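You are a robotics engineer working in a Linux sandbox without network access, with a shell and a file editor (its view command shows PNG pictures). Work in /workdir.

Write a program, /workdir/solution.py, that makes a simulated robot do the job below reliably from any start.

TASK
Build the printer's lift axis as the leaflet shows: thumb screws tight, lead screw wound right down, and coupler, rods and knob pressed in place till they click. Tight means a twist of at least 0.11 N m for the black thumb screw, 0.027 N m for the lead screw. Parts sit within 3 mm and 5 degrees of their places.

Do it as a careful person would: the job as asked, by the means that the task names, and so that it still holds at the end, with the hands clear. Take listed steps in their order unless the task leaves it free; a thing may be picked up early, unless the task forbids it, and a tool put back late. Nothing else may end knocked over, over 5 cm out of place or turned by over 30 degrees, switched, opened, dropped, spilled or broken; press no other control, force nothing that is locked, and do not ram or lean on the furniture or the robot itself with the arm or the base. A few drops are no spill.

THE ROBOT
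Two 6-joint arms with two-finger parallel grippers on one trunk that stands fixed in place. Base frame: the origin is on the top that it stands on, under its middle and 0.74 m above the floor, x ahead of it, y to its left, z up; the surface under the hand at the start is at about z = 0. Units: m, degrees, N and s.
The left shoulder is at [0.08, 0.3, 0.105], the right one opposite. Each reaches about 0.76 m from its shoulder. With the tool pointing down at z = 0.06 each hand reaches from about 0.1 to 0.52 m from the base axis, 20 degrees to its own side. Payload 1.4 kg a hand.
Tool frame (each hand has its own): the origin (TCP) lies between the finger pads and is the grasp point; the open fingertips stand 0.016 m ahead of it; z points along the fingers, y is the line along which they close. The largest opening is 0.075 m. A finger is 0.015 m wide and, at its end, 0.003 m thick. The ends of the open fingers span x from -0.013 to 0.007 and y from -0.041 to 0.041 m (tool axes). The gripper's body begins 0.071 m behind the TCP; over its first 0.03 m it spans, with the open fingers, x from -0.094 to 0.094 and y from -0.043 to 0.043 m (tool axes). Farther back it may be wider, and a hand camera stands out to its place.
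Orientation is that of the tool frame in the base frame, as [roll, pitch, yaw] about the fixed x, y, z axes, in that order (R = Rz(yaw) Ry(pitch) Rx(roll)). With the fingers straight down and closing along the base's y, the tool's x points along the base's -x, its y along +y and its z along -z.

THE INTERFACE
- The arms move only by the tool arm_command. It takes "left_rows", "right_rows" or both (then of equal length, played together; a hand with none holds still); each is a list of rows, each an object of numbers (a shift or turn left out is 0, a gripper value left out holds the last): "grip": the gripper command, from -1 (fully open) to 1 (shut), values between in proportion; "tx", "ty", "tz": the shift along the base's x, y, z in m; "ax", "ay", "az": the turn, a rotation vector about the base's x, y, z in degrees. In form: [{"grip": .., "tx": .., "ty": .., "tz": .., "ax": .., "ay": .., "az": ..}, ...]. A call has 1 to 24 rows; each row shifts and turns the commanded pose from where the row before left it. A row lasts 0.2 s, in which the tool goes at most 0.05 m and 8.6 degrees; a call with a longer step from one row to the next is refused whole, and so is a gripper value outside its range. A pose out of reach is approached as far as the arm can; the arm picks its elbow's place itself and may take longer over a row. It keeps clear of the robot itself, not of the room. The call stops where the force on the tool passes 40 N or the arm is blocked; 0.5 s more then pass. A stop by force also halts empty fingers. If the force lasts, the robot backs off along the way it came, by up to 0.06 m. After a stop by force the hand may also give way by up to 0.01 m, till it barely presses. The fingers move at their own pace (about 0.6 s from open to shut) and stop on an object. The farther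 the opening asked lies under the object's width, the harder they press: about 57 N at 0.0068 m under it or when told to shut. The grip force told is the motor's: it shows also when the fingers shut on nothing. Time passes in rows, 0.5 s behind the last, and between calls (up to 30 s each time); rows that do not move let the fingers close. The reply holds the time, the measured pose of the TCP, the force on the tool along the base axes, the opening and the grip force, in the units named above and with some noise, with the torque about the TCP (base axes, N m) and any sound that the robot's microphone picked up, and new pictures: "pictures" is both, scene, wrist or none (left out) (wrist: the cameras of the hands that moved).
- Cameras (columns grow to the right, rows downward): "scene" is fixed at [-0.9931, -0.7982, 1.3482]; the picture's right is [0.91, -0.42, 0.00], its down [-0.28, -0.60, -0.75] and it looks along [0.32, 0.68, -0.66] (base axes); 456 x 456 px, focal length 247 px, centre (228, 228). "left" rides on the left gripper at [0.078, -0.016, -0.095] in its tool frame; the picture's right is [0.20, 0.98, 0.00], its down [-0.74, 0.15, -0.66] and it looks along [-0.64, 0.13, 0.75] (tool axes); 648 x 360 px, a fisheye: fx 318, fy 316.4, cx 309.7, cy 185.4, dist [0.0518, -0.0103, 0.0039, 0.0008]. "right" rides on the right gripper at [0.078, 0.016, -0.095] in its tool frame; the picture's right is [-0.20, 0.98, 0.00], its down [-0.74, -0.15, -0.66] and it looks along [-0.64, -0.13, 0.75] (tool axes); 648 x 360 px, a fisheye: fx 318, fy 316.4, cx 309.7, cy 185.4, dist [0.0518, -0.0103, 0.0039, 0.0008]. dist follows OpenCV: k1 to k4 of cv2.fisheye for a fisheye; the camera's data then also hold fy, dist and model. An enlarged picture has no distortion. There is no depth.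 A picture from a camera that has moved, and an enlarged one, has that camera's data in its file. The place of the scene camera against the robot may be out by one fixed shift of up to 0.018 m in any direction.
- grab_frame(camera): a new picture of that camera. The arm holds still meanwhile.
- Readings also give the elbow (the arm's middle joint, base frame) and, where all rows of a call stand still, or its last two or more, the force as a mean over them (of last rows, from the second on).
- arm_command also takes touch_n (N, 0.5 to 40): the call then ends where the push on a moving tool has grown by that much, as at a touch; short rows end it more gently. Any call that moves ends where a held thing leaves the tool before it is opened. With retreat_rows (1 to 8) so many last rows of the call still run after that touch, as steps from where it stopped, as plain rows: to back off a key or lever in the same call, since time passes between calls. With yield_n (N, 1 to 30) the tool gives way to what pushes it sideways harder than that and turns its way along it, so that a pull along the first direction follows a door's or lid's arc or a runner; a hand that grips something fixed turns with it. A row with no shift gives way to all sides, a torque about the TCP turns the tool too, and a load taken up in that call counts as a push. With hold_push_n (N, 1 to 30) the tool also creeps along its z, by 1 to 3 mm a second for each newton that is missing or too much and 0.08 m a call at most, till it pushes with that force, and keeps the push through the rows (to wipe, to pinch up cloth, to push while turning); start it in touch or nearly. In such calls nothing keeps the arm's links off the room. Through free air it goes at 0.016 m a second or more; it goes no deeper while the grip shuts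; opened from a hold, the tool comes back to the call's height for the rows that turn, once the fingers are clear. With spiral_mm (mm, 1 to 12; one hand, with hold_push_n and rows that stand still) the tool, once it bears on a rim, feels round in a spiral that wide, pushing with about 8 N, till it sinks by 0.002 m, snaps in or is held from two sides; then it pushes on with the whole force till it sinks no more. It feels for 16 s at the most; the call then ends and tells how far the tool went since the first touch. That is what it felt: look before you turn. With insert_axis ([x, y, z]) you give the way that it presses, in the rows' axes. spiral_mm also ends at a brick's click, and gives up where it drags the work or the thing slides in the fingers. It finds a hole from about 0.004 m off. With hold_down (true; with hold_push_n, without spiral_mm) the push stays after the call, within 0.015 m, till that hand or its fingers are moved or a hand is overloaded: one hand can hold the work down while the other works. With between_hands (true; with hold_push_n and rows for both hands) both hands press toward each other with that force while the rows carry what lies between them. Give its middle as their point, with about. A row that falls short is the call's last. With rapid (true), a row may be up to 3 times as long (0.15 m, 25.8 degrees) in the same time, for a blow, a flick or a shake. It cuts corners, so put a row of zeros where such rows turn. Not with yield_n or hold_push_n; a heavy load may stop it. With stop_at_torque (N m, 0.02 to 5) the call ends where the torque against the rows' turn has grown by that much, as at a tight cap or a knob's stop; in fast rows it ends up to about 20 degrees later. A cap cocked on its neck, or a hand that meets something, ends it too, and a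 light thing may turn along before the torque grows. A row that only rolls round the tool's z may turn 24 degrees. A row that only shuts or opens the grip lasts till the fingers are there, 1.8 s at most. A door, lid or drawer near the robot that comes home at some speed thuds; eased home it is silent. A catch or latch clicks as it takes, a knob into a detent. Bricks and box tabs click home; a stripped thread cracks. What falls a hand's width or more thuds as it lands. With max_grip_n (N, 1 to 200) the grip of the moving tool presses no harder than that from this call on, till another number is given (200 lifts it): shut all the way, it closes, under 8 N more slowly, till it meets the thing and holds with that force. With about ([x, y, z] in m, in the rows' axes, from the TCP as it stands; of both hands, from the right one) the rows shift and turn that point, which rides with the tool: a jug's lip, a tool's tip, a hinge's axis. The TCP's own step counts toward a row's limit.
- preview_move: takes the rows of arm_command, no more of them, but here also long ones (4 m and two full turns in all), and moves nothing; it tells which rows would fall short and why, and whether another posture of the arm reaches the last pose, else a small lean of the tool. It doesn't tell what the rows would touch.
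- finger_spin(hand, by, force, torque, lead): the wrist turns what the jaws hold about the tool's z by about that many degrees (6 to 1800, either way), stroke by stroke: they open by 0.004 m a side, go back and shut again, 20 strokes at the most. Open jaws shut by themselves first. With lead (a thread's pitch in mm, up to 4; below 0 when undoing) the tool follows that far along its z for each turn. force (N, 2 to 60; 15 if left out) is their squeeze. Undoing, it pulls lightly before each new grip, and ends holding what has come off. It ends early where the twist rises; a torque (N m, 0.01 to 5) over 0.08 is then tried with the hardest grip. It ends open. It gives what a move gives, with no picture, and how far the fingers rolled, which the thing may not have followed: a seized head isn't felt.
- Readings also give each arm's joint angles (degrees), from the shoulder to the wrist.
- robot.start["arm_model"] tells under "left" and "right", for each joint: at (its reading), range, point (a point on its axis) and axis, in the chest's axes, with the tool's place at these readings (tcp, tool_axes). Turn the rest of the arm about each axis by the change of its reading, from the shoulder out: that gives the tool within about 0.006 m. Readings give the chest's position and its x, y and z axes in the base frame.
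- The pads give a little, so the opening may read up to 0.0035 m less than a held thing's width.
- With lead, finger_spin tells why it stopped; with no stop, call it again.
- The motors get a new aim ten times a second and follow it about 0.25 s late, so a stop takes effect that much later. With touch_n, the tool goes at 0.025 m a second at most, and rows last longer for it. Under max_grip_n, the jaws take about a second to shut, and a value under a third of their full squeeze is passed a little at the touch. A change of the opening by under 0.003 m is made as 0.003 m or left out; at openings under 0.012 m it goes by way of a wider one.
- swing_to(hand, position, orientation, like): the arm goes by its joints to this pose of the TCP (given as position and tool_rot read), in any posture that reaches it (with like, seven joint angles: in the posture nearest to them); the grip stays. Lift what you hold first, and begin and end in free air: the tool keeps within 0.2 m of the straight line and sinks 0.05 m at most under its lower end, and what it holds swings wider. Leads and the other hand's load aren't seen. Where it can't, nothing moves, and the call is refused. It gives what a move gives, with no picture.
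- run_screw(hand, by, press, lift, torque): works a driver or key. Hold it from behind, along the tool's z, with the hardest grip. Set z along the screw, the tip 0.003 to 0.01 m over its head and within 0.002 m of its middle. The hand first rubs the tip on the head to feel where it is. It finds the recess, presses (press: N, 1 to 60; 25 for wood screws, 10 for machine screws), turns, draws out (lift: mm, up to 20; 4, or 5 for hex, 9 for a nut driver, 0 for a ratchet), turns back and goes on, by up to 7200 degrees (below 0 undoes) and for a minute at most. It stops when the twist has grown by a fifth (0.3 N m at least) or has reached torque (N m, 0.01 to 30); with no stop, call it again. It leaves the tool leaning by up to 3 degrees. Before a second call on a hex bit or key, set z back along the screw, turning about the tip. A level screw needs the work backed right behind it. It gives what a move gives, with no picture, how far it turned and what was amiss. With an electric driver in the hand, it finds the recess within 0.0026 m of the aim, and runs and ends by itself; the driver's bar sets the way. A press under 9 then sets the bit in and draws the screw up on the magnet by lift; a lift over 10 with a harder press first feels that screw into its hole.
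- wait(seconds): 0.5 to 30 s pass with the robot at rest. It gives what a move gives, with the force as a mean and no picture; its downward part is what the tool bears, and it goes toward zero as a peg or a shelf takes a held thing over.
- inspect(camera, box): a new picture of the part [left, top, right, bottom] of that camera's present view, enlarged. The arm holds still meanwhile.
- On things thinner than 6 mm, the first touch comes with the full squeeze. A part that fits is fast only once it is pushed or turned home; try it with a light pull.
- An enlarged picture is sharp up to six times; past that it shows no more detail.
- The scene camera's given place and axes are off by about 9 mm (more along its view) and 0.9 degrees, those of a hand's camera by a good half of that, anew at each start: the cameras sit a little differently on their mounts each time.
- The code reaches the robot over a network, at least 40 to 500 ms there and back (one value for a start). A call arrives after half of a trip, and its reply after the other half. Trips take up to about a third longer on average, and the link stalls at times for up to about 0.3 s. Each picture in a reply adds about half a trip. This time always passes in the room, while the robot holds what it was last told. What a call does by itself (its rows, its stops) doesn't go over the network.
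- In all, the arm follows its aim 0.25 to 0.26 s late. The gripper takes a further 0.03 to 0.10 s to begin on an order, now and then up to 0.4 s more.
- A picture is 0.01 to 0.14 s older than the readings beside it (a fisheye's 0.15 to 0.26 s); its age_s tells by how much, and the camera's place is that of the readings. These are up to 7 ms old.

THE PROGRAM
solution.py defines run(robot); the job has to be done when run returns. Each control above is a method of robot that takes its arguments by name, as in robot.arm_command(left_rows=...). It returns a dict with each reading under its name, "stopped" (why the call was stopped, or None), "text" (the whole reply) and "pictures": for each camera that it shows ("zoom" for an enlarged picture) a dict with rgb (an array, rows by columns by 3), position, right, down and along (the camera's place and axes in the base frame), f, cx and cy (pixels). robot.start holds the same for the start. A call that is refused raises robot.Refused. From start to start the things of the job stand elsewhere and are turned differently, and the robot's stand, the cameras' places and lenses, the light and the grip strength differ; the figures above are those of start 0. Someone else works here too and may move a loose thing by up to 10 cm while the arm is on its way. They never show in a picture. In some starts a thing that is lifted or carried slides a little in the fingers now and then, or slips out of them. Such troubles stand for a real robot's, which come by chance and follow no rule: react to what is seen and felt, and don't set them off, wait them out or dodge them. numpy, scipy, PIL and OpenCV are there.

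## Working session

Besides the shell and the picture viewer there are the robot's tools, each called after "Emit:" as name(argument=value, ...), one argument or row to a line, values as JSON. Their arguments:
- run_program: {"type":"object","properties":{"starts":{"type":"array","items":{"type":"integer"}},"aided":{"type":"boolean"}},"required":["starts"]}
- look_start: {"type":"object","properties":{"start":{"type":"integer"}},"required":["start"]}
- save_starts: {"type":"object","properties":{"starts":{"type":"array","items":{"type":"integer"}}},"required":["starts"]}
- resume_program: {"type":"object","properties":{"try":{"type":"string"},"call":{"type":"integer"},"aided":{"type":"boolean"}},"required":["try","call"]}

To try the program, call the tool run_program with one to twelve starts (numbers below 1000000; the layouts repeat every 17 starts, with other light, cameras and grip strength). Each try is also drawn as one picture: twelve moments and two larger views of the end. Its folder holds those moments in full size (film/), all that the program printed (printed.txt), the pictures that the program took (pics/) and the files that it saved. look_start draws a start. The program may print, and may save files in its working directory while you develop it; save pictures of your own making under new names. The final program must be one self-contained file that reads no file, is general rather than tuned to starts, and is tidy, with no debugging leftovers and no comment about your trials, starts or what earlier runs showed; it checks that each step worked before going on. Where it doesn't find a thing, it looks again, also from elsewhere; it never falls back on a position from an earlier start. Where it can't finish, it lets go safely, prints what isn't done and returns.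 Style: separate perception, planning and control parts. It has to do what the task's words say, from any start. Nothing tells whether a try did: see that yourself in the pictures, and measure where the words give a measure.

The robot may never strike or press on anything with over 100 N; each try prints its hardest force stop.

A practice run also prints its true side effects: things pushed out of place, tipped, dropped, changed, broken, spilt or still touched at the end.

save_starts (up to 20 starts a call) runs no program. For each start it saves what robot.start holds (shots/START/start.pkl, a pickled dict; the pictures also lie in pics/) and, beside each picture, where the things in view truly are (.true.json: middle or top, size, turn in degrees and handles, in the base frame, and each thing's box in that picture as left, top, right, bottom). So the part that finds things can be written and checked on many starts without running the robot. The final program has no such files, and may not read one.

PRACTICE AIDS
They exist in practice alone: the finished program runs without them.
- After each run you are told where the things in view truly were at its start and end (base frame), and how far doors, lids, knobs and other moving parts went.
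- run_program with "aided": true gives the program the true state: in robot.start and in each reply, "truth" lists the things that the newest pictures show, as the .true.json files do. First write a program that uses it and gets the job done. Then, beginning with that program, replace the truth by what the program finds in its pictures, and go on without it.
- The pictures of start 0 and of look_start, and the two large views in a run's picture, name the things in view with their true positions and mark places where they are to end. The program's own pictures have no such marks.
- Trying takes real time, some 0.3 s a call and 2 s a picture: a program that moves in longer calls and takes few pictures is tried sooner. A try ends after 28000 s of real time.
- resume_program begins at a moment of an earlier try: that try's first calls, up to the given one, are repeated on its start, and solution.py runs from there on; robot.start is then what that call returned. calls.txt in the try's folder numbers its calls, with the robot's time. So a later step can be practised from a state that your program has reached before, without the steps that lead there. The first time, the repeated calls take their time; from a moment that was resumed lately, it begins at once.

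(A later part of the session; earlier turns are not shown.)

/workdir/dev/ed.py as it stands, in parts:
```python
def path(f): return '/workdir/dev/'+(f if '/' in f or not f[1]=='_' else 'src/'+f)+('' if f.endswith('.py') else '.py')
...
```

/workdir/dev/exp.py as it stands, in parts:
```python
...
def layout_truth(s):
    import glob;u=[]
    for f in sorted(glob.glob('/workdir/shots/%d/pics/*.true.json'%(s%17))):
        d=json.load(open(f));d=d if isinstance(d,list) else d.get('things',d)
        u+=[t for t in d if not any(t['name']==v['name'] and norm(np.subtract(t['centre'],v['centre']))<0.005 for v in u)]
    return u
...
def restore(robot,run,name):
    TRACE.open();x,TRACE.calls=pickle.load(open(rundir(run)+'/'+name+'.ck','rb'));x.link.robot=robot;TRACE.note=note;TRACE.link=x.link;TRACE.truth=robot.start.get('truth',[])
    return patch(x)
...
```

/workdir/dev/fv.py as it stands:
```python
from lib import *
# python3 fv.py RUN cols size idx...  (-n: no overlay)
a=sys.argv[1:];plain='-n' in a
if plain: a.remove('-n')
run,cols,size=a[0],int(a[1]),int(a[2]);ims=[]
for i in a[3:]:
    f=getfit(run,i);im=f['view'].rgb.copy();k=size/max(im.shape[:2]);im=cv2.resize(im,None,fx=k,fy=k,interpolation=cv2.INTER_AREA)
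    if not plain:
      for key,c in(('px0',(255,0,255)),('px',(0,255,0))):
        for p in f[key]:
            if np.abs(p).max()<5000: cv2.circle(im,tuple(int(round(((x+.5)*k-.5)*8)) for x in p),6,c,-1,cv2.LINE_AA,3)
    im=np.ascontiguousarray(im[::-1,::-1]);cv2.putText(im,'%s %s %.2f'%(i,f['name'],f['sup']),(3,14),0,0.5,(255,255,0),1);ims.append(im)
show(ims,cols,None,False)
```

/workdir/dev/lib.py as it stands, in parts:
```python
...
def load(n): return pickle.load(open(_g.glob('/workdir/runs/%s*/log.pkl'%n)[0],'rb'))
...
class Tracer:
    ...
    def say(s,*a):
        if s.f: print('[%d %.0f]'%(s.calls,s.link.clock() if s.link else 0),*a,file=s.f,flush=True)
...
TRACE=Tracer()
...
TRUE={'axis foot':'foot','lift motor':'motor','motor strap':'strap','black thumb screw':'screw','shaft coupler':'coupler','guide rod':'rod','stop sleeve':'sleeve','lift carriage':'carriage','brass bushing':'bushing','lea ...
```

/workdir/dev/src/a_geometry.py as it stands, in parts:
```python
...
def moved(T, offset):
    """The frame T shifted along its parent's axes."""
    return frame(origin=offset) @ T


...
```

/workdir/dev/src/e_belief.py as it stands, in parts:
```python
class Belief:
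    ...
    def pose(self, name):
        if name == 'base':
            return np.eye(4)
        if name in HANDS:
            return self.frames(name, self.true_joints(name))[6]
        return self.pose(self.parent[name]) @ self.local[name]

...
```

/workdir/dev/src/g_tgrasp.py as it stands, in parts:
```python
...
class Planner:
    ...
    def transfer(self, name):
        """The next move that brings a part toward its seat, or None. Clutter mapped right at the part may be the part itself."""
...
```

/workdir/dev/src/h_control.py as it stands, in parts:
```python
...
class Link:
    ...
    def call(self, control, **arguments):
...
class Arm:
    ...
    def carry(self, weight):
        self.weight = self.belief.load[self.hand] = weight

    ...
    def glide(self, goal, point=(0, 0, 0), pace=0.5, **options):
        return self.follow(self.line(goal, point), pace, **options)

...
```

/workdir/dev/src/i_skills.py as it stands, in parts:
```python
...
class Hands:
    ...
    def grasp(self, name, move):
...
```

```bash
cd /workdir/dev; cat plancheck.py ed.py; W=170 ./lg 042_start8 "STEP fit the screw 2" | grep -v SETTLE | head -70
```

```text
from exp import *
class R: pass
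for s in map(int,sys.argv[1:]):
    r=R();r.start=pickle.load(open(f'/workdir/shots/{s}/start.pkl','rb'));x=setup(r);b=x.belief
    truth=layout_truth(s);from_truth(x,truth);out=[]
    for n,seat in SEATS.items():
        if n not in b.local: out.append(n+':ABSENT');b.put(n,'foot',seat.pose,spread(1,1));continue
        t=time.time();m=x.planner.transfer(n)
        if m:
            c,sp,hh=x.planner.leaving(m.hand,n,m.seat,m.hold,m.grasp[None])
            out.append('%s:%s %.1f t%.0f f%.0f (%.1fs)'%(n[:4]+'*'*(m.seat is not seat),m.hand[0],m.cost,180-lean_of(m.grasp),(hh[0]-seat.rest*(not seat.push))*1e3,time.time()-t))
        else: out.append(n[:4]+':NONE')
        b.put(n,'foot',seat.pose,spread(1,1))
        if seat.thread:
            t=time.time();b.local[n]=moved(seat.pose,seat.rest*Z);w=x.planner.strokes(n,seat);b.local[n]=seat.pose
            out.append('wind %s t%.0f %d (%.1fs)'%(w[0][0],180-lean_of(w[1]),10*(len(w[2])-1),time.time()-t) if w else 'wind NONE')
    print(s,' | '.join(out))
def path(f): return '/workdir/dev/'+(f if '/' in f or not f[1]=='_' else 'src/'+f)+('' if f.endswith('.py') else '.py')
def sub(f,*pairs):
    p=path(f);s=open(p).read()
    for a,b in zip(pairs[::2],pairs[1::2]):
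        assert s.count(a)==1,(s.count(a),a)
        s=s.replace(a,b)
    open(p,'w').write(s)
def cut(f,a,b,new):
    p=path(f);s=open(p).read()
    assert s.count(a)==1,(s.count(a),a)
    i=s.index(a);j=s.index(b,i+1) if b else len(s);open(p,'w').write(s[:i]+new+s[j:])
[308 450] STEP fit the screw 2 cpu 47 rss 522 foot [0.288, -0.011] -166 | strap [2, 7, 2]/5 | screw 1 [7, 8, -1]/5
[308 450] MISHAP Missing the screw 2 is not where it was ['fit', 'fetch']
[315 462] fit#84 right screw 2 sup 0.00 n 180 surprise 0.1 BAD [-0.  -0.   0.1 -0.  -0.  -0. ]
[316 462] hunt name=screw 2 merit=0.0 change=[-0.1 -0.9  0.1 -0.3  0.  -0. ]
[316 462] fit#85 right screw 2 sup 0.00 n 180 surprise 0.2 BAD [-0.1 -0.6  0.1 -0.3  0.  -0. ]
[316 462] hunt name=screw 2 merit=0.0 change=[-0.  -2.   0.9 -0.2  0.  -0. ]
[316 462] fit#86 right screw 2 sup 0.00 n 180 surprise 0.0 BAD [-0.  -0.   0.  -0.1 -0.  -0. ]
[316 462] hunt name=screw 2 merit=0.0 change=[-0.1 -1.6  1.3  0.4  0.   0. ]
[316 462] fit#87 right screw 2 sup 0.00 n 180 surprise 0.1 BAD [-0.  -0.3 -0.  -0.1  0.  -0. ]
[317 462] hunt name=screw 2 merit=0.0024 change=[ -0.2 -28.3   3.5  14.7   0.   -0.4]
[317 462] fit#88 right screw 2 sup 0.00 n 177 surprise 1.3 BAD [ -0.2 -12.   -0.   -3.5   0.   -0. ]
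[317 462] hunt name=screw 2 merit=0.0 change=[-0.1  0.7  0.8 -0.4 -0.  -0. ]
[317 462] fit#89 right screw 2 sup 0.00 n 179 surprise 0.3 BAD [-0.1  0.1  0.8 -0.6 -0.  -0. ]
[317 462] hunt name=screw 2 merit=0.0 change=[-0.1  1.5 -0.1 -1.2  0.  -0.1]
[317 462] fit#90 right screw 2 sup 0.00 n 180 surprise 0.5 BAD [-0.1 -0.1  1.3 -2.   0.  -0. ]
[319 469] fit#91 right screw 2 sup 0.00 n 168 surprise 0.1 BAD [ 0.  -0.2  0.1 -0.1 -0.  -0. ]
[320 469] hunt name=screw 2 merit=0.0342 change=[-0.6  5.9  1.2  0.8  0.2 -0.1]
[320 469] fit#92 right screw 2 sup 0.02 n 156 surprise 2.6 BAD [-0.7  9.2 -1.4  2.8  0.3 -0. ]
[320 469] hunt name=screw 2 merit=0.0342 change=[-0.5  5.7 -1.7 -0.6  0.1 -0.2]
[320 469] fit#93 right screw 2 sup 0.01 n 165 surprise 1.3 BAD [-0.3  4.6 -0.3  1.5  0.1 -0. ]
[320 469] hunt name=screw 2 merit=0.0331 change=[-0.5  5.6  1.2  2.1  0.2 -0. ]
[320 469] fit#94 right screw 2 sup 0.02 n 166 surprise 2.1 BAD [-0.6  7.7 -0.1  2.4  0.2 -0. ]
[321 469] hunt name=screw 2 merit=0.2298 change=[-1.2 48.8 14.8 28.4  0.9 -0.1]
[321 469] fit#95 right screw 2 sup 0.26 n 82 surprise 0.8 BAD [-0.1  3.   0.   5.4  0.2 -0.1]
[321 469] hunt name=screw 2 merit=0.2183 change=[-0.8 47.5 15.1 25.6  0.3 -0.1]
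[321 469] fit#96 right screw 2 sup 0.25 n 86 surprise 1.1 BAD [-0.   4.3 -0.3  7.6  0.3 -0.1]
[321 469] hunt name=screw 2 merit=0.191 change=[-0.7 45.8 19.9 30.3  0.  -0.2]
[321 469] fit#97 right screw 2 sup 0.20 n 144 surprise 1.4 BAD [ 0.1  4.3  3.7  7.2  0.2 -0.1]
[330 487] identify name=screw 2 merits=[(0.47, 75, 89), (0.46, 90, 91), (0.46, 90, 87), (0.45, 90, 7)]
[330 487] fit#98 right screw 2 sup 0.50 n 157 surprise 0.3 BAD [ 0.2 -0.2  0.1 -0.4 -0.3  0.1]
[332 487] identify name=screw 2 merits=[(0.41, 90, -60), (0.4, 90, -60), (0.38, 90, 120), (0.37, 75, 180)]
[332 487] fit#99 right screw 2 sup 0.44 n 143 surprise 0.3 BAD [-0.2 -0.4 -0.  -0.2 -0.1  0. ]
[333 487] identify name=screw 2 merits=[(0.26, 90, 15), (0.24, 75, 12), (0.24, 75, -176), (0.23, 90, 180)]
[333 487] fit#100 right screw 2 sup 0.27 n 186 surprise 0.1 BAD [-0.1  0.1 -0.1  0.2  0.1 -0. ]
[335 501] identify name=screw 2 merits=[(0.11, 90, -178), (0.1, 90, -1), (0.1, 75, 10), (0.08, 75, 176)]
[335 501] fit#101 right screw 2 sup 0.14 n 114 surprise 1.7 BAD [-0.  -7.7 -5.9 -0.2  0.1 -0. ]
[337 501] identify name=screw 2 merits=[(0.59, 75, -90), (0.59, 75, -115), (0.57, 90, 99), (0.57, 75, 103)]
[337 501] fit#102 right screw 2 sup 0.65 n 189 surprise 0.5 BAD [ 0.4 -0.1  1.  -1.8  0.2  0.5]
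[338 501] identify name=screw 2 merits=[(0.54, 90, -100), (0.54, 75, 27), (0.52, 75, 155), (0.52, 75, 21)]
[338 501] fit#103 right screw 2 sup 0.58 n 143 surprise 0.5 BAD [ 0.5  0.9  0.3  2.3 -0.2 -0.6]
[340 509] identify name=screw 2 merits=[(0.09, 75, -92), (0.03, 90, -157), (0.01, 90, -98), (0.01, 90, -134)]
[340 509] fit#104 right screw 2 sup 0.11 n 154 surprise 1.7 BAD [-2.3  4.7 -8.1  1.6  0.  -0.4]
[342 509] identify name=screw 2 merits=[(0.62, 90, -107), (0.58, 90, -71), (0.57, 90, 97), (0.57, 75, -105)]
[342 509] fit#105 right screw 2 sup 0.66 n 180 surprise 0.2 BAD [ 0.1  0.5 -0.1  1.7  0.  -0. ]
[343 509] identify name=screw 2 merits=[(0.55, 75, -47), (0.53, 90, -143), (0.53, 75, -115), (0.52, 75, 23)]
[343 509] fit#106 right screw 2 sup 0.54 n 189 surprise 0.9 BAD [-0.5  0.3 -2.7 -4.3 -0.2  1.2]
[345 521] identify name=screw 2 merits=[(0.35, 90, 178), (0.33, 90, 92), (0.33, 75, 95), (0.32, 90, 175)]
[345 521] fit#107 right screw 2 sup 0.39 n 135 surprise 0.3 BAD [-0.2  0.1 -0.  -0.4  0.3  0. ]
[347 521] identify name=screw 2 merits=[(0.46, 75, -141), (0.46, 75, -141), (0.45, 90, -56), (0.45, 90, -141)]
[347 521] fit#108 right screw 2 sup 0.53 n 112 surprise 1.0 BAD [ 0.3  2.  -1.2  0.   0.3 -0.1]
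[348 521] identify name=screw 2 merits=[(0.38, 90, 174), (0.36, 90, 173), (0.36, 90, -173), (0.36, 75, 92)]
[348 521] fit#109 right screw 2 sup 0.35 n 184 surprise 2.0 BAD [ -0.2  -5.    3.1 -10.8   1.4  -0. ]
[350 533] identify name=screw 2 merits=[(0.56, 75, 90), (0.54, 75, 98), (0.53, 90, -178), (0.53, 75, 90)]
[350 533] fit#110 right screw 2 sup 0.62 n 141 surprise 1.4 BAD [-1.  -0.4 -0.1 -0.   1.7  0. ]
[352 533] identify name=screw 2 merits=[(0.64, 75, 98), (0.6, 90, 178), (0.6, 90, 98), (0.6, 75, 90)]
[352 533] fit#111 right screw 2 sup 0.69 n 146 surprise 0.5 BAD [-0.3 -0.3 -0.1 -0.7  0.6  0.2]
[353 533] identify name=screw 2 merits=[(0.54, 75, 91), (0.52, 75, 91), (0.51, 75, 90), (0.5, 75, 90)]
[353 533] fit#112 right screw 2 sup 0.61 n 140 surprise 1.6 BAD [-0.9 -0.   0.   0.1  1.9 -0. ]
[355 547] identify name=screw 2 merits=[(0.69, 75, 163), (0.69, 75, 156), (0.67, 75, 25), (0.67, 75, 24)]
[355 547] move name=screw 2 hand=right cost=4.8197 tilt=50.0 pinch=[0.0015 0.     0.0283] relay=False
[358 553] fit#114 right screw 2 sup 0.00 n 95 surprise 0.1 BAD [ 0.1 -0.  -0.1  0.  -0.   0. ]
[359 553] hunt name=screw 2 merit=0.1206 change=[-5.4  9.9 18.7 -3.9  0.3 -1.1]
[359 553] fit#115 right screw 2 sup 0.11 n 100 surprise 0.5 BAD [-0.1 -0.5  0.2 -1.7  0.1 -0.5]
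[359 553] hunt name=screw 2 merit=0.0102 change=[-1.  11.4  3.7  8.3 -0.1  2.2]
[359 553] fit#116 right screw 2 sup 0.01 n 97 surprise 0.0 BAD [ 0.   0.1 -0.   0.1 -0.   0. ]
[359 553] hunt name=screw 2 merit=0.0036 change=[-0.7  2.3  2.3  4.4 -0.1  1.2]
[359 553] fit#117 right screw 2 sup 0.00 n 96 surprise 0.4 BAD [ 0.2 -0.9 -0.7  0.4 -0.   0.1]
[360 553] hunt name=screw 2 merit=0.234 change=[-1.8 23.2  5.3 13.  -0.1  3.7]
[360 553] fit#118 right screw 2 sup 0.23 n 99 surprise 0.7 BAD [ 0.7  1.4 -2.   1.8  0.   0.5]
[360 553] hunt name=screw 2 merit=0.2286 change=[ 1.7 27.9 -6.5 11.  -0.   3.4]
```

```bash
cd /workdir/dev; grep -E "STEP|move|MISHAP|gripped|COMPARE|END|reply" ../runs/042_start8/log.txt | cut -c1-330; grep "fit#" ../runs/042_start8/log.txt | grep -v BAD | grep "screw" | cut -c1-130
```

```text
[0 0] STEP find the parts cpu 1 rss 110 
[119 189] COMPARE foot [1, 2, 1] 0/0 | carriage [0, 3, 0] 0/0 | top block [1, 2, 1] 0/0 | strap [-1, -1, 0] 0/0 | motor [-2, 1, 0] 0/0 | knob [1, 2, 0] 0/0 | coupler [1, 0, 0] 89/90 | bushing 1 [0, 1, 0] 0/0 | sleeve 1 [-1, 0, 0] 0/0 | sleeve 2 [1, 1, 0] 0/0 | bushing 2 [-2, 0, 0] 0/0 | rod 1 [1, 2, 0] 0/0 | rod 2 [1, 2, 0] 0/0 
[119 189] STEP turn the foot into reach cpu 35 rss 503 foot [0.288, -0.011] -166 | 
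[119 189] site site=False move=False
[119 189] STEP fit the motor cpu 35 rss 503 foot [0.288, -0.011] -166 | 
[119 189] move name=motor hand=left cost=0.6605 tilt=0.0 pinch=[0.   0.   0.03] relay=False
[126 203] gripped name=motor w=0.0417 miss=[-0.4  0.1 -0.8]
[129 207]   reply arm_command {} stopped in row 6 (left hand): the held thing left the tool; the commanded pose is now the measured one []
[129 209] MISHAP Setback the left arm stopped: stopped in row 6 (left hand): the held thing left the tool; the commanded pose is now the measured one ['fit', 'put', 'arrive', 'approach', 'travel', 'follow']
[143 235] move name=motor hand=left cost=0.6604 tilt=0.0 pinch=[0.   0.   0.03] relay=False
[154 252] gripped name=motor w=0.0417 miss=[-0.   0.1 -0.4]
[177 282] STEP fit the strap cpu 39 rss 503 foot [0.288, -0.011] -166 | motor [0, 0, 0]/0
[177 282] move name=strap hand=left cost=1.0779 tilt=0.0 pinch=[0.     0.     0.0086] relay=False
[185 292] gripped name=strap w=0.0329 miss=[ 0.3 -0.3 -0. ]
[215 323] STEP fit the screw 1 cpu 40 rss 503 foot [0.288, -0.011] -166 | motor [0, 0, 0]/0 | strap [1, 0, 0]/0
[215 323] move name=screw 1 hand=right cost=10.5787 tilt=104.2499 pinch=[0.0034 0.0003 0.0041] relay=[0.445, -0.273, 0.008]
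[230 347] gripped name=screw 1 w=0.0034 miss=[-0.1 -0.4 -0.1]
[248 380] move name=screw 1 hand=right cost=6.1751 tilt=55.0 pinch=[-0.0029  0.      0.029 ] relay=False
[258 393] gripped name=screw 1 w=0.0154 miss=[-0.1 -0.1 -0.4]
[308 450] STEP fit the screw 2 cpu 47 rss 522 foot [0.288, -0.011] -166 | strap [2, 7, 2]/5 | screw 1 [7, 8, -1]/5
[308 450] MISHAP Missing the screw 2 is not where it was ['fit', 'fetch']
[355 547] move name=screw 2 hand=right cost=4.8197 tilt=50.0 pinch=[0.0015 0.     0.0283] relay=False
[360 553] MISHAP Missing the screw 2 is not where it was ['fit', 'fetch', 'take', 'grasp']
[432 696] move name=screw 2 hand=right cost=6.2866 tilt=44.0 pinch=[0.0024 0.     0.0295] relay=False
[440 707] MISHAP Missing the screw 2 is not where it was ['fit', 'fetch', 'take', 'grasp']
[499 830] move name=screw 2 hand=right cost=6.9807 tilt=90.0 pinch=[-0.002  0.     0.027] relay=[0.145, -0.056, 0.002]
[503 839] MISHAP Missing the screw 2 is not where it was ['fit', 'fetch', 'take', 'grasp']
[523 867] move name=screw 2 hand=right cost=8.9139 tilt=105.0 pinch=[0.0048 0.     0.0257] relay=[0.325, -0.146, 0.002]
[529 882] MISHAP Missing the screw 2 is not where it was ['fit', 'fetch', 'take', 'grasp']
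[567 948] move name=screw 2 hand=right cost=10.0891 tilt=90.0 pinch=[ 0.003  -0.0018  0.016 ] relay=[0.269, 0.109, 0.008]
[572 961] MISHAP Missing the screw 2 is not where it was ['fit', 'fetch', 'take', 'grasp']
[593 990] move name=screw 2 hand=right cost=8.2897 tilt=90.0 pinch=[0.0035 0.     0.027 ] relay=[0.343, -0.168, 0.002]
[599 1008] MISHAP Missing the screw 2 is not where it was ['fit', 'fetch', 'take', 'grasp']
[631 1066] move name=screw 2 hand=right cost=9.045 tilt=120.0 pinch=[-0.0017  0.      0.026 ] relay=[0.232, 0.072, 0.002]
[636 1075] MISHAP Missing the screw 2 is not where it was ['fit', 'fetch', 'take', 'grasp']
[656 1101] move name=screw 2 hand=right cost=7.9517 tilt=80.0 pinch=[0.0049 0.     0.0279] relay=[0.343, -0.168, 0.002]
[662 1120] MISHAP Missing the screw 2 is not where it was ['fit', 'fetch', 'take', 'grasp']
[716 1216] move name=screw 2 hand=right cost=8.2843 tilt=90.0 pinch=[0.007 0.    0.008] relay=[0.343, -0.168, 0.002]
[722 1234] MISHAP Missing the screw 2 is not where it was ['fit', 'fetch', 'take', 'grasp']
[731 1245] move name=screw 2 hand=right cost=11.3779 tilt=135.0 pinch=[-0.0025  0.      0.0245] relay=[0.231, 0.071, 0.008]
[736 1250] MISHAP Missing the screw 2 is not where it was ['fit', 'fetch', 'take', 'grasp']
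[742 1255] move name=screw 2 hand=right cost=11.8354 tilt=135.0 pinch=[-0.0025  0.      0.0245] relay=[0.231, 0.071, 0.008]
[746 1259] MISHAP Missing the screw 2 is not where it was ['fit', 'fetch', 'take', 'grasp']
[767 1289] move name=screw 2 hand=right cost=7.9145 tilt=90.0 pinch=[-0.007  0.     0.008] relay=[0.145, -0.056, 0.002]
[772 1306] MISHAP Missing the screw 2 is not where it was ['fit', 'fetch', 'take', 'grasp']
[891 1522] MISHAP Setback the screw 2 is not to be found ['recover', 'refind', 'search', 'scour']
[897 1530] END foot [0.288, -0.011] -166 | strap [2, 7, 2]/5 | screw 1 [7, 8, -1]/5
[109 178] fit#36 right lead screw sup 0.80 n 92 surprise 2.1  [ 0.4 -0.1 -0.8 -1.9  0.2 -0. ]
[115 184] fit#40 right screw 1 sup 0.94 n 168 surprise 0.5  [-0.4  0.4 -1.   0.3 -0.2 -0. ]
[119 189] fit#42 right screw 2 sup 0.98 n 158 surprise 0.8  [ 0.  -1.1 -4.3  0.  -0.3 -0. ]
[219 336] fit#64 right screw 1 sup 0.91 n 140 surprise 1.2  [ 0.6  0.1 -2.  -0.6 -0.6 -0.1]
[221 337] fit#65 right screw 1 sup 0.91 n 132 surprise 0.5  [-0.1  0.2 -0.1 -0.4 -0.2  0. ]
[238 368] fit#66 right screw 1 sup 0.99 n 115 surprise 1.9  [-0.2 -0.2  1.3  0.1  2.6 -0. ]
[253 388] fit#68 right screw 1 sup 0.77 n 144 surprise 0.4  [-0.2  0.1  0.   0.3 -0.   0. ]
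[255 390] fit#69 right screw 1 sup 0.73 n 122 surprise 0.6  [-0.2  0.6  0.2 -0.   0.   0. ]
[269 412] fit#74 right screw 1 sup 0.93 n 110 surprise 1.9  [-1.6  0.4 -0.8  0.2  2.  -0. ]
[270 412] fit#75 left screw 1 sup 0.68 n 96 surprise 2.5  [ 1.8 -0.5  0.  -0.1  0.3 -0. ]
[280 420] fit#80 right screw 1 sup 0.88 n 118 surprise 1.1  [-1.   0.1 -0.1  0.2  1.  -0. ]
[281 420] fit#81 left screw 1 sup 0.50 n 98 surprise 2.7  [ 1.4 -0.4  0.3  0.   0.1 -0. ]
[307 450] fit#82 right screw 1 sup 0.92 n 87 surprise 3.6  [-0.2 -1.1 -4.9 -1.   2.3 -0.1]
[355 547] fit#113 right screw 2 sup 0.77 n 114 surprise 0.3  [ 0.2  0.  -0.   0.  -0.1 -0. ]
[432 696] fit#160 right screw 2 sup 0.84 n 76 surprise 0.4  [-0.2 -1.2  0.1 -0.6 -0.1  0. ]
[436 704] fit#165 right screw 2 sup 0.87 n 23 surprise 0.7  [ 0.3  1.5 -1.2  3.3 -0.   0. ]
[499 830] fit#204 right screw 2 sup 0.76 n 176 surprise 0.1  [ 0.1 -0.1  0.2 -0.2 -0.   0. ]
[523 867] fit#227 right screw 2 sup 0.74 n 168 surprise 0.4  [ 0.2 -0.1  0.9 -0.2  0.3 -0. ]
[567 948] fit#259 right screw 2 sup 0.73 n 143 surprise 1.7  [-1.  -0.1 -0.1 -0.4  2.1 -0. ]
[593 990] fit#282 right screw 2 sup 0.79 n 185 surprise 0.1  [-0.1 -0.2 -0.3 -0.5  0.1  0.1]
[631 1066] fit#311 right screw 2 sup 0.75 n 142 surprise 1.6  [-0.7  0.  -0.  -0.2  1.9  0.1]
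[656 1101] fit#334 right screw 2 sup 0.74 n 169 surprise 1.7  [ 0.3  9.   0.4 11.2  0.2 -0. ]
[716 1216] fit#373 right screw 2 sup 0.79 n 168 surprise 0.2  [ 0.2 -0.1  0.2 -0.2 -0.2 -0. ]
[731 1245] fit#389 right screw 2 sup 0.67 n 168 surprise 0.4  [ 0.4 -0.1 -0.2  0.  -0.2  0. ]
[742 1255] fit#401 right screw 2 sup 0.73 n 170 surprise 0.2  [ 0.2  0.1  0.1  0.3 -0.1 -0. ]
[746 1259] fit#406 right screw 2 sup 0.83 n 95 surprise 4.9  [ -2.6 -13.8  10.2 -14.1   0.7   0. ]
[767 1289] fit#424 right screw 2 sup 0.81 n 168 surprise 0.3  [-0.3  0.1 -1.   0.1  0.3  0. ]
```

```bash
cd /workdir/dev; python3 fv.py 042_start8 5 380 40 42 64 84 113 160 165 204 227 259 282 311 373 406 424
```

```text
(no output)
```

View /tmp/a.png

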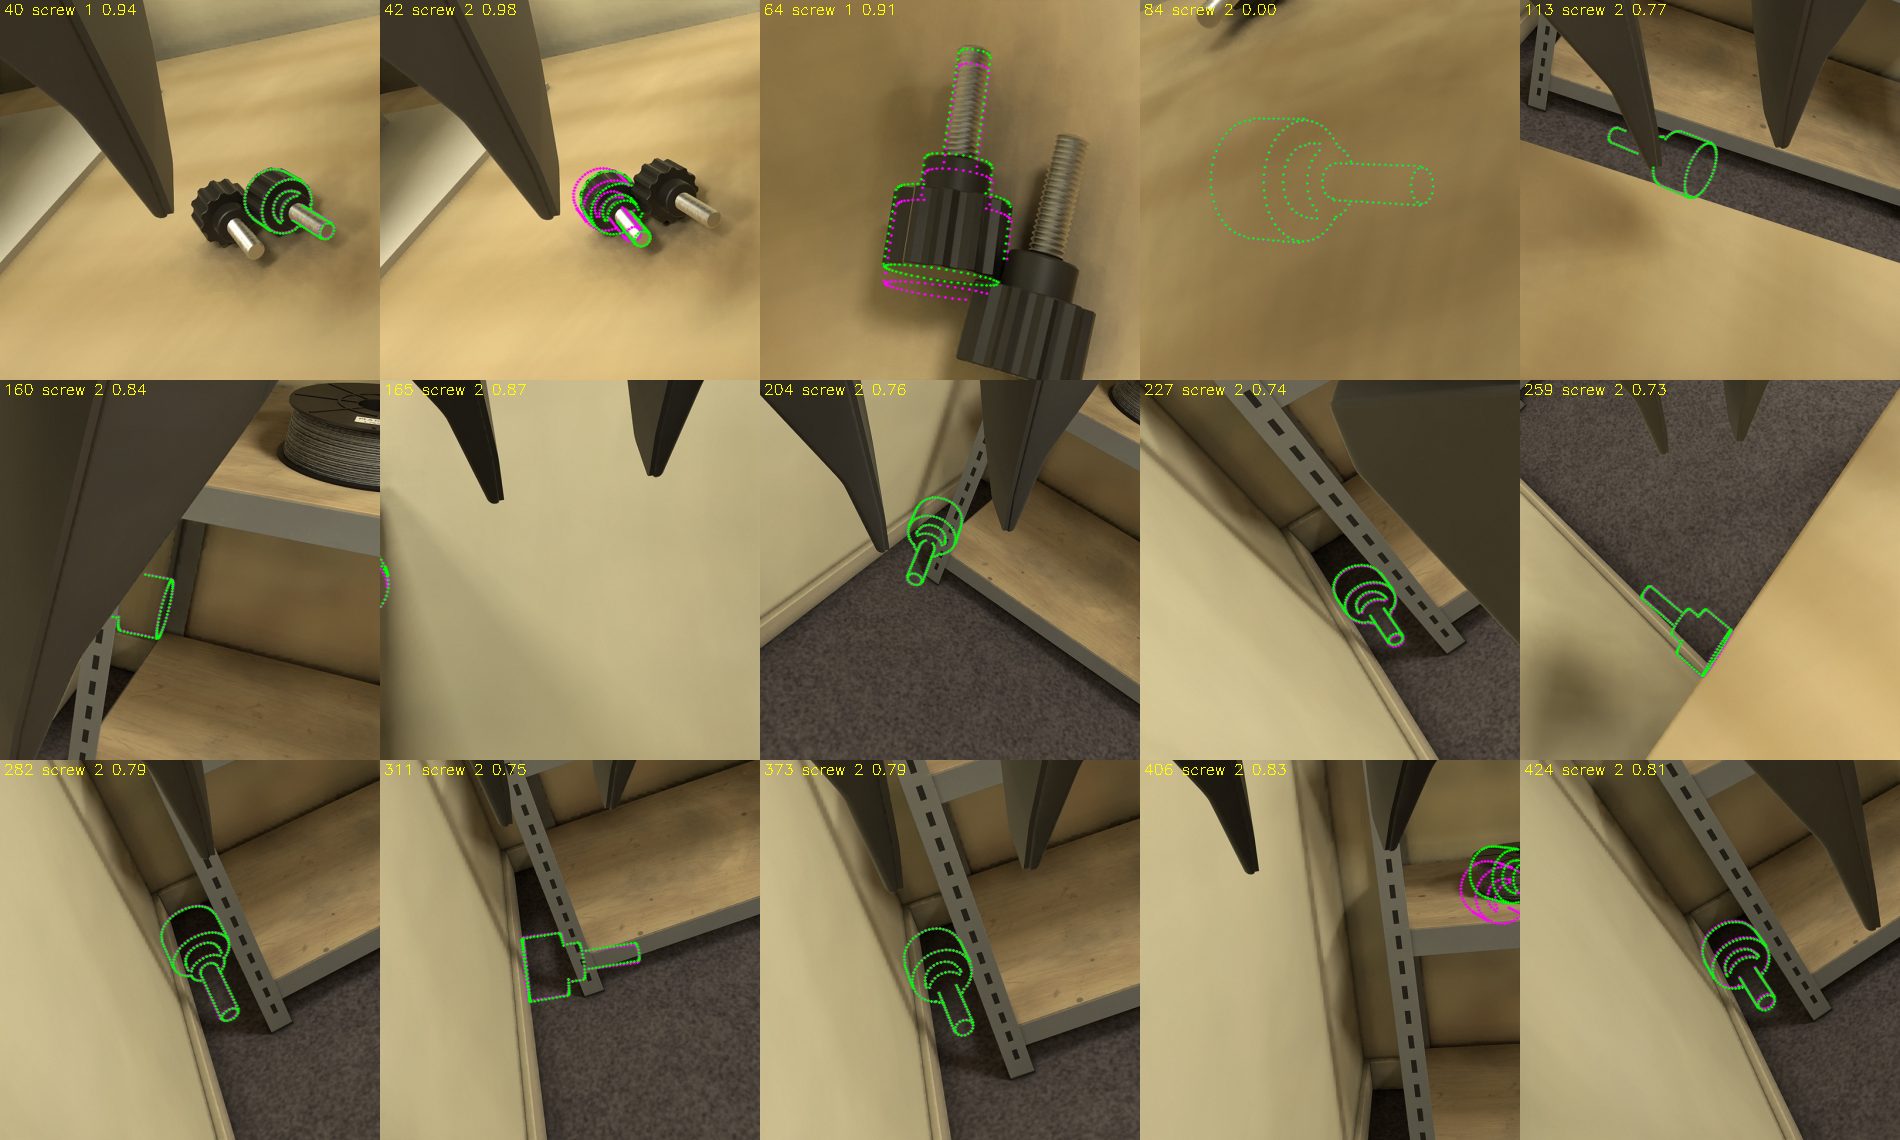

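```bash
cd /workdir/dev; ls ../runs/042_start8 | head -30; ls ../runs/042_start8/film; tail -c 1500 ../runs/042_start8/printed.txt; cat src/f_map.py
```

```text
0000.ck
0119.ck
0177.ck
0215.ck
0308.ck
calls.txt
film
film.png
fits
log.pkl
log.txt
pics
printed.txt
solution.py
00_0s.png
01_46s.png
02_91s.png
03_160s.png
04_253s.png
05_350s.png
06_537s.png
07_704s.png
08_879s.png
09_1090s.png
10_1274s.png
11_1530s.png
Stopped, as the screw 2 is not to be found. Not done: fit the screw 2, run screw 1 in, tighten screw 2, tighten screw 1, fit the coupler, fit the rod 1, fit the rod 2, fit the sleeve 1, fit the sleeve 2, fit the carriage, fit the bushing 1, fit the bushing 2, fit the lead screw, wind the lead screw down, fit the top block, fit the knob


def shades(view):
    """For each pixel of a wide picture, how much it looks like the table's wood and like each material."""
    tones = view.tones(view.smooth)
    red, blue, light = np.moveaxis(tones, -1, 0)
    woody = step(0.085 - np.abs(red), 0.02) * step(0.1 - np.abs(blue), 0.025) * step(0.13 - blue + red, 0.025)
    light = light - np.percentile(light[woody >= min(0.5, woody.max())], 65)
    found = {colour: likeness(colour, tones) for colour in ('teal', 'blue', 'gold')}
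    warm, redder = likeness('red', tones), step(blue + 0.2, 0.08)
    plain = np.clip(1 - warm - sum(found.values()), 0, 1)
    dark, neutral = step(-0.75 - light, 0.15), step(blue - red - 0.12, 0.03)
    return {**found, 'red': warm * redder, 'orange': warm * (1 - redder), 'wood': woody * step(light + 0.95, 0.12),
            'dark': plain * dark, 'white': plain * neutral * step(light + 0.45, 0.1), 'grey': plain * np.maximum(neutral, dark)}


class TableMap:
    """What several wide pictures agree on, over a grid on the table."""

    CELL = 0.0025

    def __init__(self, belief, shots, known):
        low, high = (-0.04, -0.62), (0.68, 0.62)
        self.low, self.views, self.levels = np.array(low), [], {}
        self.grid = np.stack(np.meshgrid(*(np.arange(a, b, self.CELL) for a, b in zip(low, high)), indexing='ij'), -1)
        for shot in shots:
            to_camera = inverse(belief.camera_then(shot.hand, *shot.readings[shot.hand][:2])[0])
            maps = shades(shot.view)
            seen = self.open_pixels(belief, shot, to_camera, known)
            self.views.append((shot.view, to_camera, np.stack([255 * seen * m for m in (1, *maps.values())], -1).astype(np.uint8)))
        self.colours = list(maps)

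    @staticmethod
    def open_pixels(belief, shot, to_camera, known):
        """The pixels of a shot that neither the robot nor a known part covers."""
        view, seen = shot.view, np.ones(shot.view.rgb.shape[:2], np.uint8)

        def cover(points):
            if (points[:, 2] > 0.01).all():
                ways = (points[:, None] + np.linspace(0, 1, 4)[:, None, None, None] * (points - points[:, None])).reshape(-1, 3)
                cv2.fillConvexPoly(seen, cv2.convexHull(np.rint(view.project(ways)).astype(np.int32)), 0)

        for hand in HANDS:
            frames = to_camera @ belief.camera_then(hand, *shot.readings[hand][:2])[1]
            for side, first in itertools.product((-1, 1), range(len(FINGER_SECTIONS) - 1)):
                cover(apply(frames[6], finger_corners(shot.readings[hand][2], side, FINGER_SECTIONS[first:first + 2])))
            centres, radii = arm_balls(frames, hand_balls(hand))
            first = len(hand_balls(hand)) * (hand == shot.hand)
            for centre, radius in zip(centres[first:], radii[first:]):
                cover(centre + 1.25 * radius * BALL_POINTS)
        for name in known:
            for solid in shape_of(name):
                rim = solid.outline[::max(1, len(solid.outline) // 9)]
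                cover(apply(to_camera @ belief.pose(name), [(*p, z) for p in rim for z in (solid.z0, solid.z1)]))
        return cv2.erode(seen, np.ones((5, 5), np.uint8)).astype(np.float32)

    def votes(self, points):
        """For points in the room: in how many pictures each is seen, and in how many it has each colour."""
        total = 0.0
        for view, to_camera, layers in self.views:
            local = apply(to_camera, points)
            pixels = np.rint(view.project(local)).astype(int)
            usable = view.holds(pixels, 1) & (local[..., 2] > 0.04)
            weight = usable * np.clip((0.75 - np.linalg.norm(local, axis=-1)) / 0.25, 0, 1)
            pixels *= usable[..., None]
            total = total + (weight / 255)[..., None].astype(np.float32) * layers[pixels[..., 1], pixels[..., 0]]
        return total[..., 0], dict(zip(self.colours, np.moveaxis(total[..., 1:], -1, 0)))

    def level(self, height):
        height = round(height / 0.004) * 0.004
        if height not in self.levels:
            self.levels[height] = self.votes(np.dstack([self.grid, np.full(self.grid.shape[:2], height)]))
        return self.levels[height]

    def candidates(self, name, rests, least_merit):
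        """Merits and poses of the places where a part may rest in one of some ways, best first."""
        main, best = main_solid(name), np.zeros(self.grid.shape[:2], np.float32)
        broad = [solid for solid in shape_of(name) if np.ptp(solid.outline[:, 0]) > 0.8 * np.ptp(main.outline[:, 0])]
        poses, choice = [], np.zeros(best.shape, int)
        for rest in rests:
            low, high = np.sort(apply(rest, np.outer([broad[0].z0, broad[-1].z1], Z))[:, 2])
            top = apply(rest, corners_of([main]))[:, 2].max() if symmetry_of(name) else 0.0 if is_lying(rest) else high
            height = max(top - 0.005, high - 0.005, (low + high) / 2)
            seen, votes = self.level(height)
            own = sum(votes[colour] for colour in LOOKS.get(kind_of(name), [main.colour])) / (seen + 0.3)
            bare = np.minimum(1, (votes['wood'] + 0.2) / (0.4 * seen + 0.2))
            for yaw in yaws_of(name, rest, 7.5 if main.z1 - main.z0 > 0.1 or symmetry_of(name) else 22.5):
                inside, ring = self.stencil(name, turn(Z, yaw) @ rest, height)
                merit = cv2.filter2D(own, -1, inside - 0.7 * ring) + 0.6 * (cv2.filter2D(bare, -1, ring) - 1)
                choice[merit > best], best = len(poses), np.maximum(best, merit)
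                poses.append(turn(Z, yaw) @ rest)
        peaks = np.argwhere((best > least_merit) & (best == cv2.dilate(best, np.ones((11, 11)))))
        found = [(float(best[i, j]), shift(*self.grid[i, j]) @ poses[choice[i, j]]) for i, j in peaks]
        return sorted(found, key=lambda candidate: -candidate[0])

    def stencil(self, name, pose, height):
        """Weights for the cells within a part's main body, and for a ring round the part."""
        cells = int((reach_of(name) + 0.01) / self.CELL)
        span = self.CELL * np.arange(-cells, cells + 1)
        points = np.array(list(itertools.product(span, span, [height])))
        blocks = blocks_of(name, pose)
        inside = np.min([block.distance(points) for block in blocks], 0) < -0.001
        gap = np.min([block.distance(np.c_[points[:, :2], np.full(len(points), block.pose[2, 3])]) for block in blocks], 0)
        return [(mask / mask.sum()).reshape(len(span), -1).astype(np.float32) for mask in (inside, (gap > 0.003) & (gap < 0.009))]

    def heights(self):
        """How high things may stand on each cell: till a picture shows wood through the room above it; and how high they are hollow."""
        seen, votes = self.level(0.004)
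        wood = votes['wood'] > 0.3 * seen
        first, last = self.grid[0, wood[np.abs(self.grid[:, 0, 0] - 0.22) < 0.12].mean(0) > 0.3, 1][[0, -1]]
        within = (first + 0.025 < self.grid[..., 1]) & (self.grid[..., 1] < last - 0.025)
        standing = ((seen > 0.9) | (self.grid[..., 0] > 0.56)) & ~wood & within
        standing = cv2.morphologyEx(standing.astype(np.uint8), cv2.MORPH_OPEN, np.ones((3, 3))) > 0
        heights = 0.012 * standing
        for height in np.arange(0.012, 0.28, 0.01):
            count, colours = self.votes(np.c_[self.grid[standing], np.full(standing.sum(), height)])
            blind = (count < 0.5) & (self.grid[standing][:, 0] < 0.35)
            standing[standing] = (colours['wood'] < np.maximum(0.7, 0.2 * count)) & ~blind
            heights[standing] = height + 0.01
        limits, hollows = self.leaflet_slopes(heights > 0)
        return np.minimum(cv2.morphologyEx(heights, cv2.MORPH_CLOSE, np.ones((5, 5))), limits), hollows

    def leaflet_slopes(self, covered):
        """The greatest height on each cell that the leaflets have, which lean back from their front edges,
        and the height up to which they are hollow at their open sides."""
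        seen, votes = self.level(0.004)
        limits, hollows = np.full(covered.shape, np.inf), np.zeros(covered.shape)
        paper = cv2.morphologyEx(covered.astype(np.uint8), cv2.MORPH_OPEN, np.ones((31, 31)))
        count, labels = cv2.connectedComponents(paper)
        for label in range(1, count):
            sheet = labels == label
            if votes['white'][sheet].sum() > 0.4 * seen[sheet].sum():
                sheet = covered & (cv2.dilate(sheet.astype(np.uint8), np.ones((9, 41))) > 0)
                fronts = np.where(sheet, self.grid[..., 0], 9.0).min(0)
                behind = self.grid[..., 0] - cv2.erode(fronts, np.ones((21, 1)))[:, 0]
                limits[sheet] = np.maximum(0.02, 0.03 + 2.4 * behind)[sheet]
                sides = sheet & (cv2.erode(cv2.dilate(sheet.astype(np.uint8), np.ones((1, 11))), np.ones((1, 81))) == 0)
                hollows[sides] = 1.96 * behind[sides] - 0.03
        return limits, hollows


LOOKS = {'motor': ['grey'], 'stand': ['grey'], 'rod': ['grey'], 'lead screw': ['grey'], 'carriage': ['orange', 'red', 'gold'],
         'strap': ['orange', 'red']}
BALL_POINTS = unit([p for p in itertools.product((-1, 0, 1), repeat=3) if sum(map(abs, p)) in (1, 3)])
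```

```bash
cd /workdir/dev; cat > t1.py <<'E'
from exp import *
for s in range(17):
    tr=layout_truth(s)
    print(s,[(t['name'][:8],np.round(t['centre'],3).tolist(),round(t['yaw']),round(t['tilt'])) for t in tr if t['name'] in TRUE and t['tilt']>20])
d=load('042_start8')
last=None
for i,tr in enumerate(d['truth']):
    c=[(np.round(t['centre'],3).tolist(),round(t['yaw'])) for t in tr if 'thumb' in t['name']]
    if c and c!=last: print(i,c);last=c
E
python3 t1.py; sed -n 1,12p ../runs/042_start8/calls.txt
```

```text
0 [('black th', [0.379, -0.193, 0.009], -34, 90), ('black th', [0.36, -0.27, 0.009], -49, 90), ('shaft co', [0.281, 0.059, 0.01], 1, 90)]
1 [('black th', [0.408, -0.217, 0.006], -22, 74), ('shaft co', [0.259, 0.2, 0.01], 31, 90)]
2 [('black th', [0.418, -0.405, 0.009], -134, 90), ('shaft co', [0.353, 0.227, 0.01], 21, 90)]
3 [('black th', [0.406, -0.354, 0.009], -76, 90), ('shaft co', [0.268, 0.073, 0.01], 39, 90)]
4 [('black th', [0.325, -0.248, 0.006], 180, 74), ('black th', [0.444, -0.27, 0.009], -124, 90)]
5 [('black th', [0.461, -0.387, 0.009], -100, 90), ('black th', [0.413, -0.494, 0.009], 122, 90), ('shaft co', [0.448, -0.062, 0.01], -113, 90)]
6 [('black th', [0.517, -0.298, 0.009], 153, 90), ('black th', [0.424, -0.344, 0.009], 10, 90), ('shaft co', [0.303, 0.078, 0.01], -147, 90)]
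7 [('black th', [0.383, -0.291, 0.009], -85, 90), ('black th', [0.489, -0.371, 0.009], 136, 90)]
8 [('black th', [0.486, -0.252, 0.009], -49, 90), ('black th', [0.494, -0.276, 0.009], -42, 90), ('shaft co', [0.456, 0.28, 0.01], -139, 90)]
9 [('black th', [0.358, -0.442, 0.009], -110, 90), ('shaft co', [0.358, -0.045, 0.01], -164, 90)]
10 [('black th', [0.418, -0.24, 0.009], -160, 90), ('black th', [0.38, -0.375, 0.009], -90, 90), ('shaft co', [0.333, 0.055, 0.01], -90, 90)]
11 [('shaft co', [0.234, 0.32, 0.01], 137, 90)]
12 [('black th', [0.453, -0.262, 0.009], 38, 90), ('black th', [0.445, -0.309, 0.009], 90, 90), ('shaft co', [0.312, 0.073, 0.01], 65, 90)]
13 [('black th', [0.293, -0.209, 0.009], -23, 90), ('black th', [0.481, -0.367, 0.009], -179, 90), ('shaft co', [0.436, -0.005, 0.01], -72, 90)]
14 [('black th', [0.373, -0.157, 0.009], 63, 90), ('black th', [0.458, -0.191, 0.009], -91, 90)]
15 [('black th', [0.333, -0.243, 0.009], 134, 90), ('black th', [0.383, -0.342, 0.009], 155, 90), ('shaft co', [0.244, 0.206, 0.01], -128, 90)]
16 [('black th', [0.455, -0.169, 0.009], -60, 90), ('black th', [0.446, -0.259, 0.009], -146, 90), ('shaft co', [0.279, 0.23, 0.01], 37, 90)]
0 [([0.486, -0.252, 0.009], -49), ([0.494, -0.276, 0.009], -42)]
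1 [([0.487, -0.251, 0.009], -49), ([0.495, -0.274, 0.009], -42)]
2 [([0.489, -0.25, 0.009], -49), ([0.497, -0.273, 0.009], -42)]
3 [([0.491, -0.248, 0.009], -49), ([0.498, -0.271, 0.009], -42)]
4 [([0.492, -0.247, 0.009], -49), ([0.499, -0.27, 0.009], -42)]
5 [([0.494, -0.246, 0.009], -49), ([0.501, -0.268, 0.009], -42)]
6 [([0.495, -0.245, 0.009], -49), ([0.502, -0.267, 0.009], -42)]
7 [([0.497, -0.243, 0.009], -49), ([0.504, -0.264, 0.009], -42)]
8 [([0.498, -0.243, 0.009], -49), ([0.504, -0.264, 0.009], -42)]
9 [([0.5, -0.241, 0.009], -49), ([0.506, -0.262, 0.009], -42)]
10 [([0.5, -0.24, 0.009], -49), ([0.506, -0.262, 0.009], -42)]
11 [([0.5, -0.24, 0.009], -49), ([0.507, -0.262, 0.009], -42)]
12 [([0.503, -0.238, 0.009], -49), ([0.509, -0.259, 0.009], -42)]
16 [([0.506, -0.235, 0.009], -49), ([0.512, -0.256, 0.009], -42)]
18 [([0.509, -0.233, 0.009], -49), ([0.514, -0.253, 0.009], -42)]
20 [([0.512, -0.23, 0.009], -49), ([0.517, -0.25, 0.009], -42)]
23 [([0.514, -0.228, 0.009], -49), ([0.519, -0.248, 0.009], -42)]
25 [([0.515, -0.228, 0.009], -49), ([0.519, -0.248, 0.009], -42)]
26 [([0.52, -0.224, 0.009], -49), ([0.524, -0.243, 0.009], -42)]
27 [([0.524, -0.22, 0.009], -49), ([0.527, -0.239, 0.009], -42)]
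30 [([0.526, -0.218, 0.009], -49), ([0.529, -0.236, 0.009], -42)]
32 [([0.531, -0.214, 0.009], -49), ([0.534, -0.232, 0.009], -42)]
34 [([0.534, -0.211, 0.009], -49), ([0.537, -0.229, 0.009], -42)]
35 [([0.534, -0.211, 0.009], -50), ([0.537, -0.229, 0.009], -42)]
36 [([0.536, -0.209, 0.009], -50), ([0.539, -0.227, 0.009], -42)]
39 [([0.539, -0.206, 0.009], -50), ([0.542, -0.224, 0.009], -42)]
42 [([0.541, -0.203, 0.009], -50), ([0.544, -0.221, 0.009], -42)]
44 [([0.544, -0.2, 0.009], -50), ([0.547, -0.218, 0.009], -42)]
47 [([0.547, -0.198, 0.009], -50), ([0.549, -0.216, 0.009], -42)]
50 [([0.549, -0.191, 0.009], -50), ([0.554, -0.211, 0.009], -42)]
51 [([0.553, -0.187, 0.009], -50), ([0.557, -0.207, 0.009], -42)]
53 [([0.553, -0.187, 0.009], -50), ([0.558, -0.207, 0.009], -42)]
54 [([0.556, -0.185, 0.009], -50), ([0.56, -0.205, 0.009], -42)]
56 [([0.566, -0.176, 0.009], -50), ([0.569, -0.194, 0.009], -42)]
57 [([0.568, -0.174, 0.009], -50), ([0.571, -0.193, 0.009], -42)]
58 [([0.568, -0.174, 0.009], -50), ([0.571, -0.192, 0.009], -42)]
59 [([0.569, -0.174, 0.008], -50), ([0.571, -0.192, 0.009], -42)]
1 1.3 s arm_command
2 2.9 s arm_command
3 4.5 s arm_command
4 5.6 s arm_command
5 7.2 s arm_command
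6 8.8 s arm_command
7 11.0 s arm_command
8 11.1 s inspect
9 13.3 s arm_command
10 13.4 s grab_frame
11 13.5 s inspect
12 15.9 s arm_command
```

```bash
cd /workdir; cat > solution.py <<'E'
import sys; sys.path.insert(0,'/workdir/dev')
from exp import *
@guarded
def run(robot):
    x=restore(robot,'042_start8','0215')
    def tell():
        r=x.link.call('grab_frame',camera='right')
        TRACE.say('TRUTH',[(np.round(t['centre'],4).tolist(),round(t['yaw']),round(t['tilt'])) for t in r['truth'] if 'thumb' in t['name']])
    m=x.planner.transfer('screw 1')
    x.hands.grasp('screw 1',m);tell()
    a=x.hands.arms['right'];a.carry(0.2);a.glide(moved(a.pose(),0.02*Z),pace=0.4);tell()
    a.glide(moved(a.pose(),np.array([-0.05,0,0.08])),pace=0.6)
    for k in range(14):
        tell();x.link.call('wait',seconds=8)
E
```

```text
(no output)
```

Emit:
resume_program(
  try="042_start8",
  call=215,
  aided=true,
)

```text
start 8: the program ran to its end; ended at 465 s after 40 calls; force stops 0; side effects: la screw1 is still touched; picture: runs/043_start8/film.png
truly, at the start (base frame, m): axis foot middle [0.288, -0.011, 0.023], turned -166.0 degrees; lift motor middle [0.192, 0.141, 0.03], turned 108.0 degrees; motor strap middle [0.271, 0.264, 0.004], turned -93.0 degrees; stop sleeve middle [0.419, 0.02, 0.03], turned 160.0 degrees; brass bushing middle [0.402, 0.074, 0.012], turned -123.0 degrees; brass bushing middle [0.233, 0.368, 0.012], turned -93.0 degrees; lift carriage middle [0.144, -0.123, 0.01], turned 7.0 degrees; top block middle [0.258, -0.209, 0.009], turned -66.0 degrees; black thumb screw middle [0.486, -0.252, 0.009], turned -49.0 degrees; guide rod middle [0.412, -0.036, 0.09], turned 90.0 degrees; black thumb screw middle [0.494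, -0.276, 0.009], turned -42.0 degrees; guide rod middle [0.412, -0.078, 0.09], turned 90.0 degrees; shaft coupler middle [0.456, 0.28, 0.01], turned -139.0 degrees; lead screw middle [0.412, -0.12, 0.073], turned 90.0 degrees; jog knob middle [0.314, 0.139, 0.009], turned 86.0 degrees; filament drive wheel middle [0.38, 0.472, 0.009], turned 90.0 degrees
truly, at the end (base frame, m): axis foot middle [0.288, -0.011, 0.023], turned -166.0 degrees; lift motor middle [0.288, -0.011, 0.038], turned 14.0 degrees; motor strap middle [0.289, -0.011, 0.05], turned -166.0 degrees; stop sleeve middle [0.419, 0.02, 0.03], turned 160.0 degrees; brass bushing middle [0.402, 0.074, 0.012], turned -123.0 degrees; brass bushing middle [0.199, 0.3, 0.012], turned -93.0 degrees; lift carriage middle [0.144, -0.123, 0.01], turned 7.0 degrees; top block middle [0.258, -0.209, 0.009], turned -66.0 degrees; black thumb screw middle [0.505, -0.085, 0.008], turned -43.0 degrees; guide rod middle [0.412, -0.036, 0.09], turned 90.0 degrees; black thumb screw middle [0.52, -0.188, 0.11], turned -25.0 degrees; guide rod middle [0.412, -0.078, 0.09], turned 90.0 degrees; shaft coupler middle [0.456, 0.28, 0.01], turned -139.0 degrees; lead screw middle [0.412, -0.12, 0.073], turned 90.0 degrees; jog knob middle [0.314, 0.139, 0.009], turned 86.0 degrees; leaflet middle [0.6, 0.125, 0.133], turned -91.0 degrees
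```

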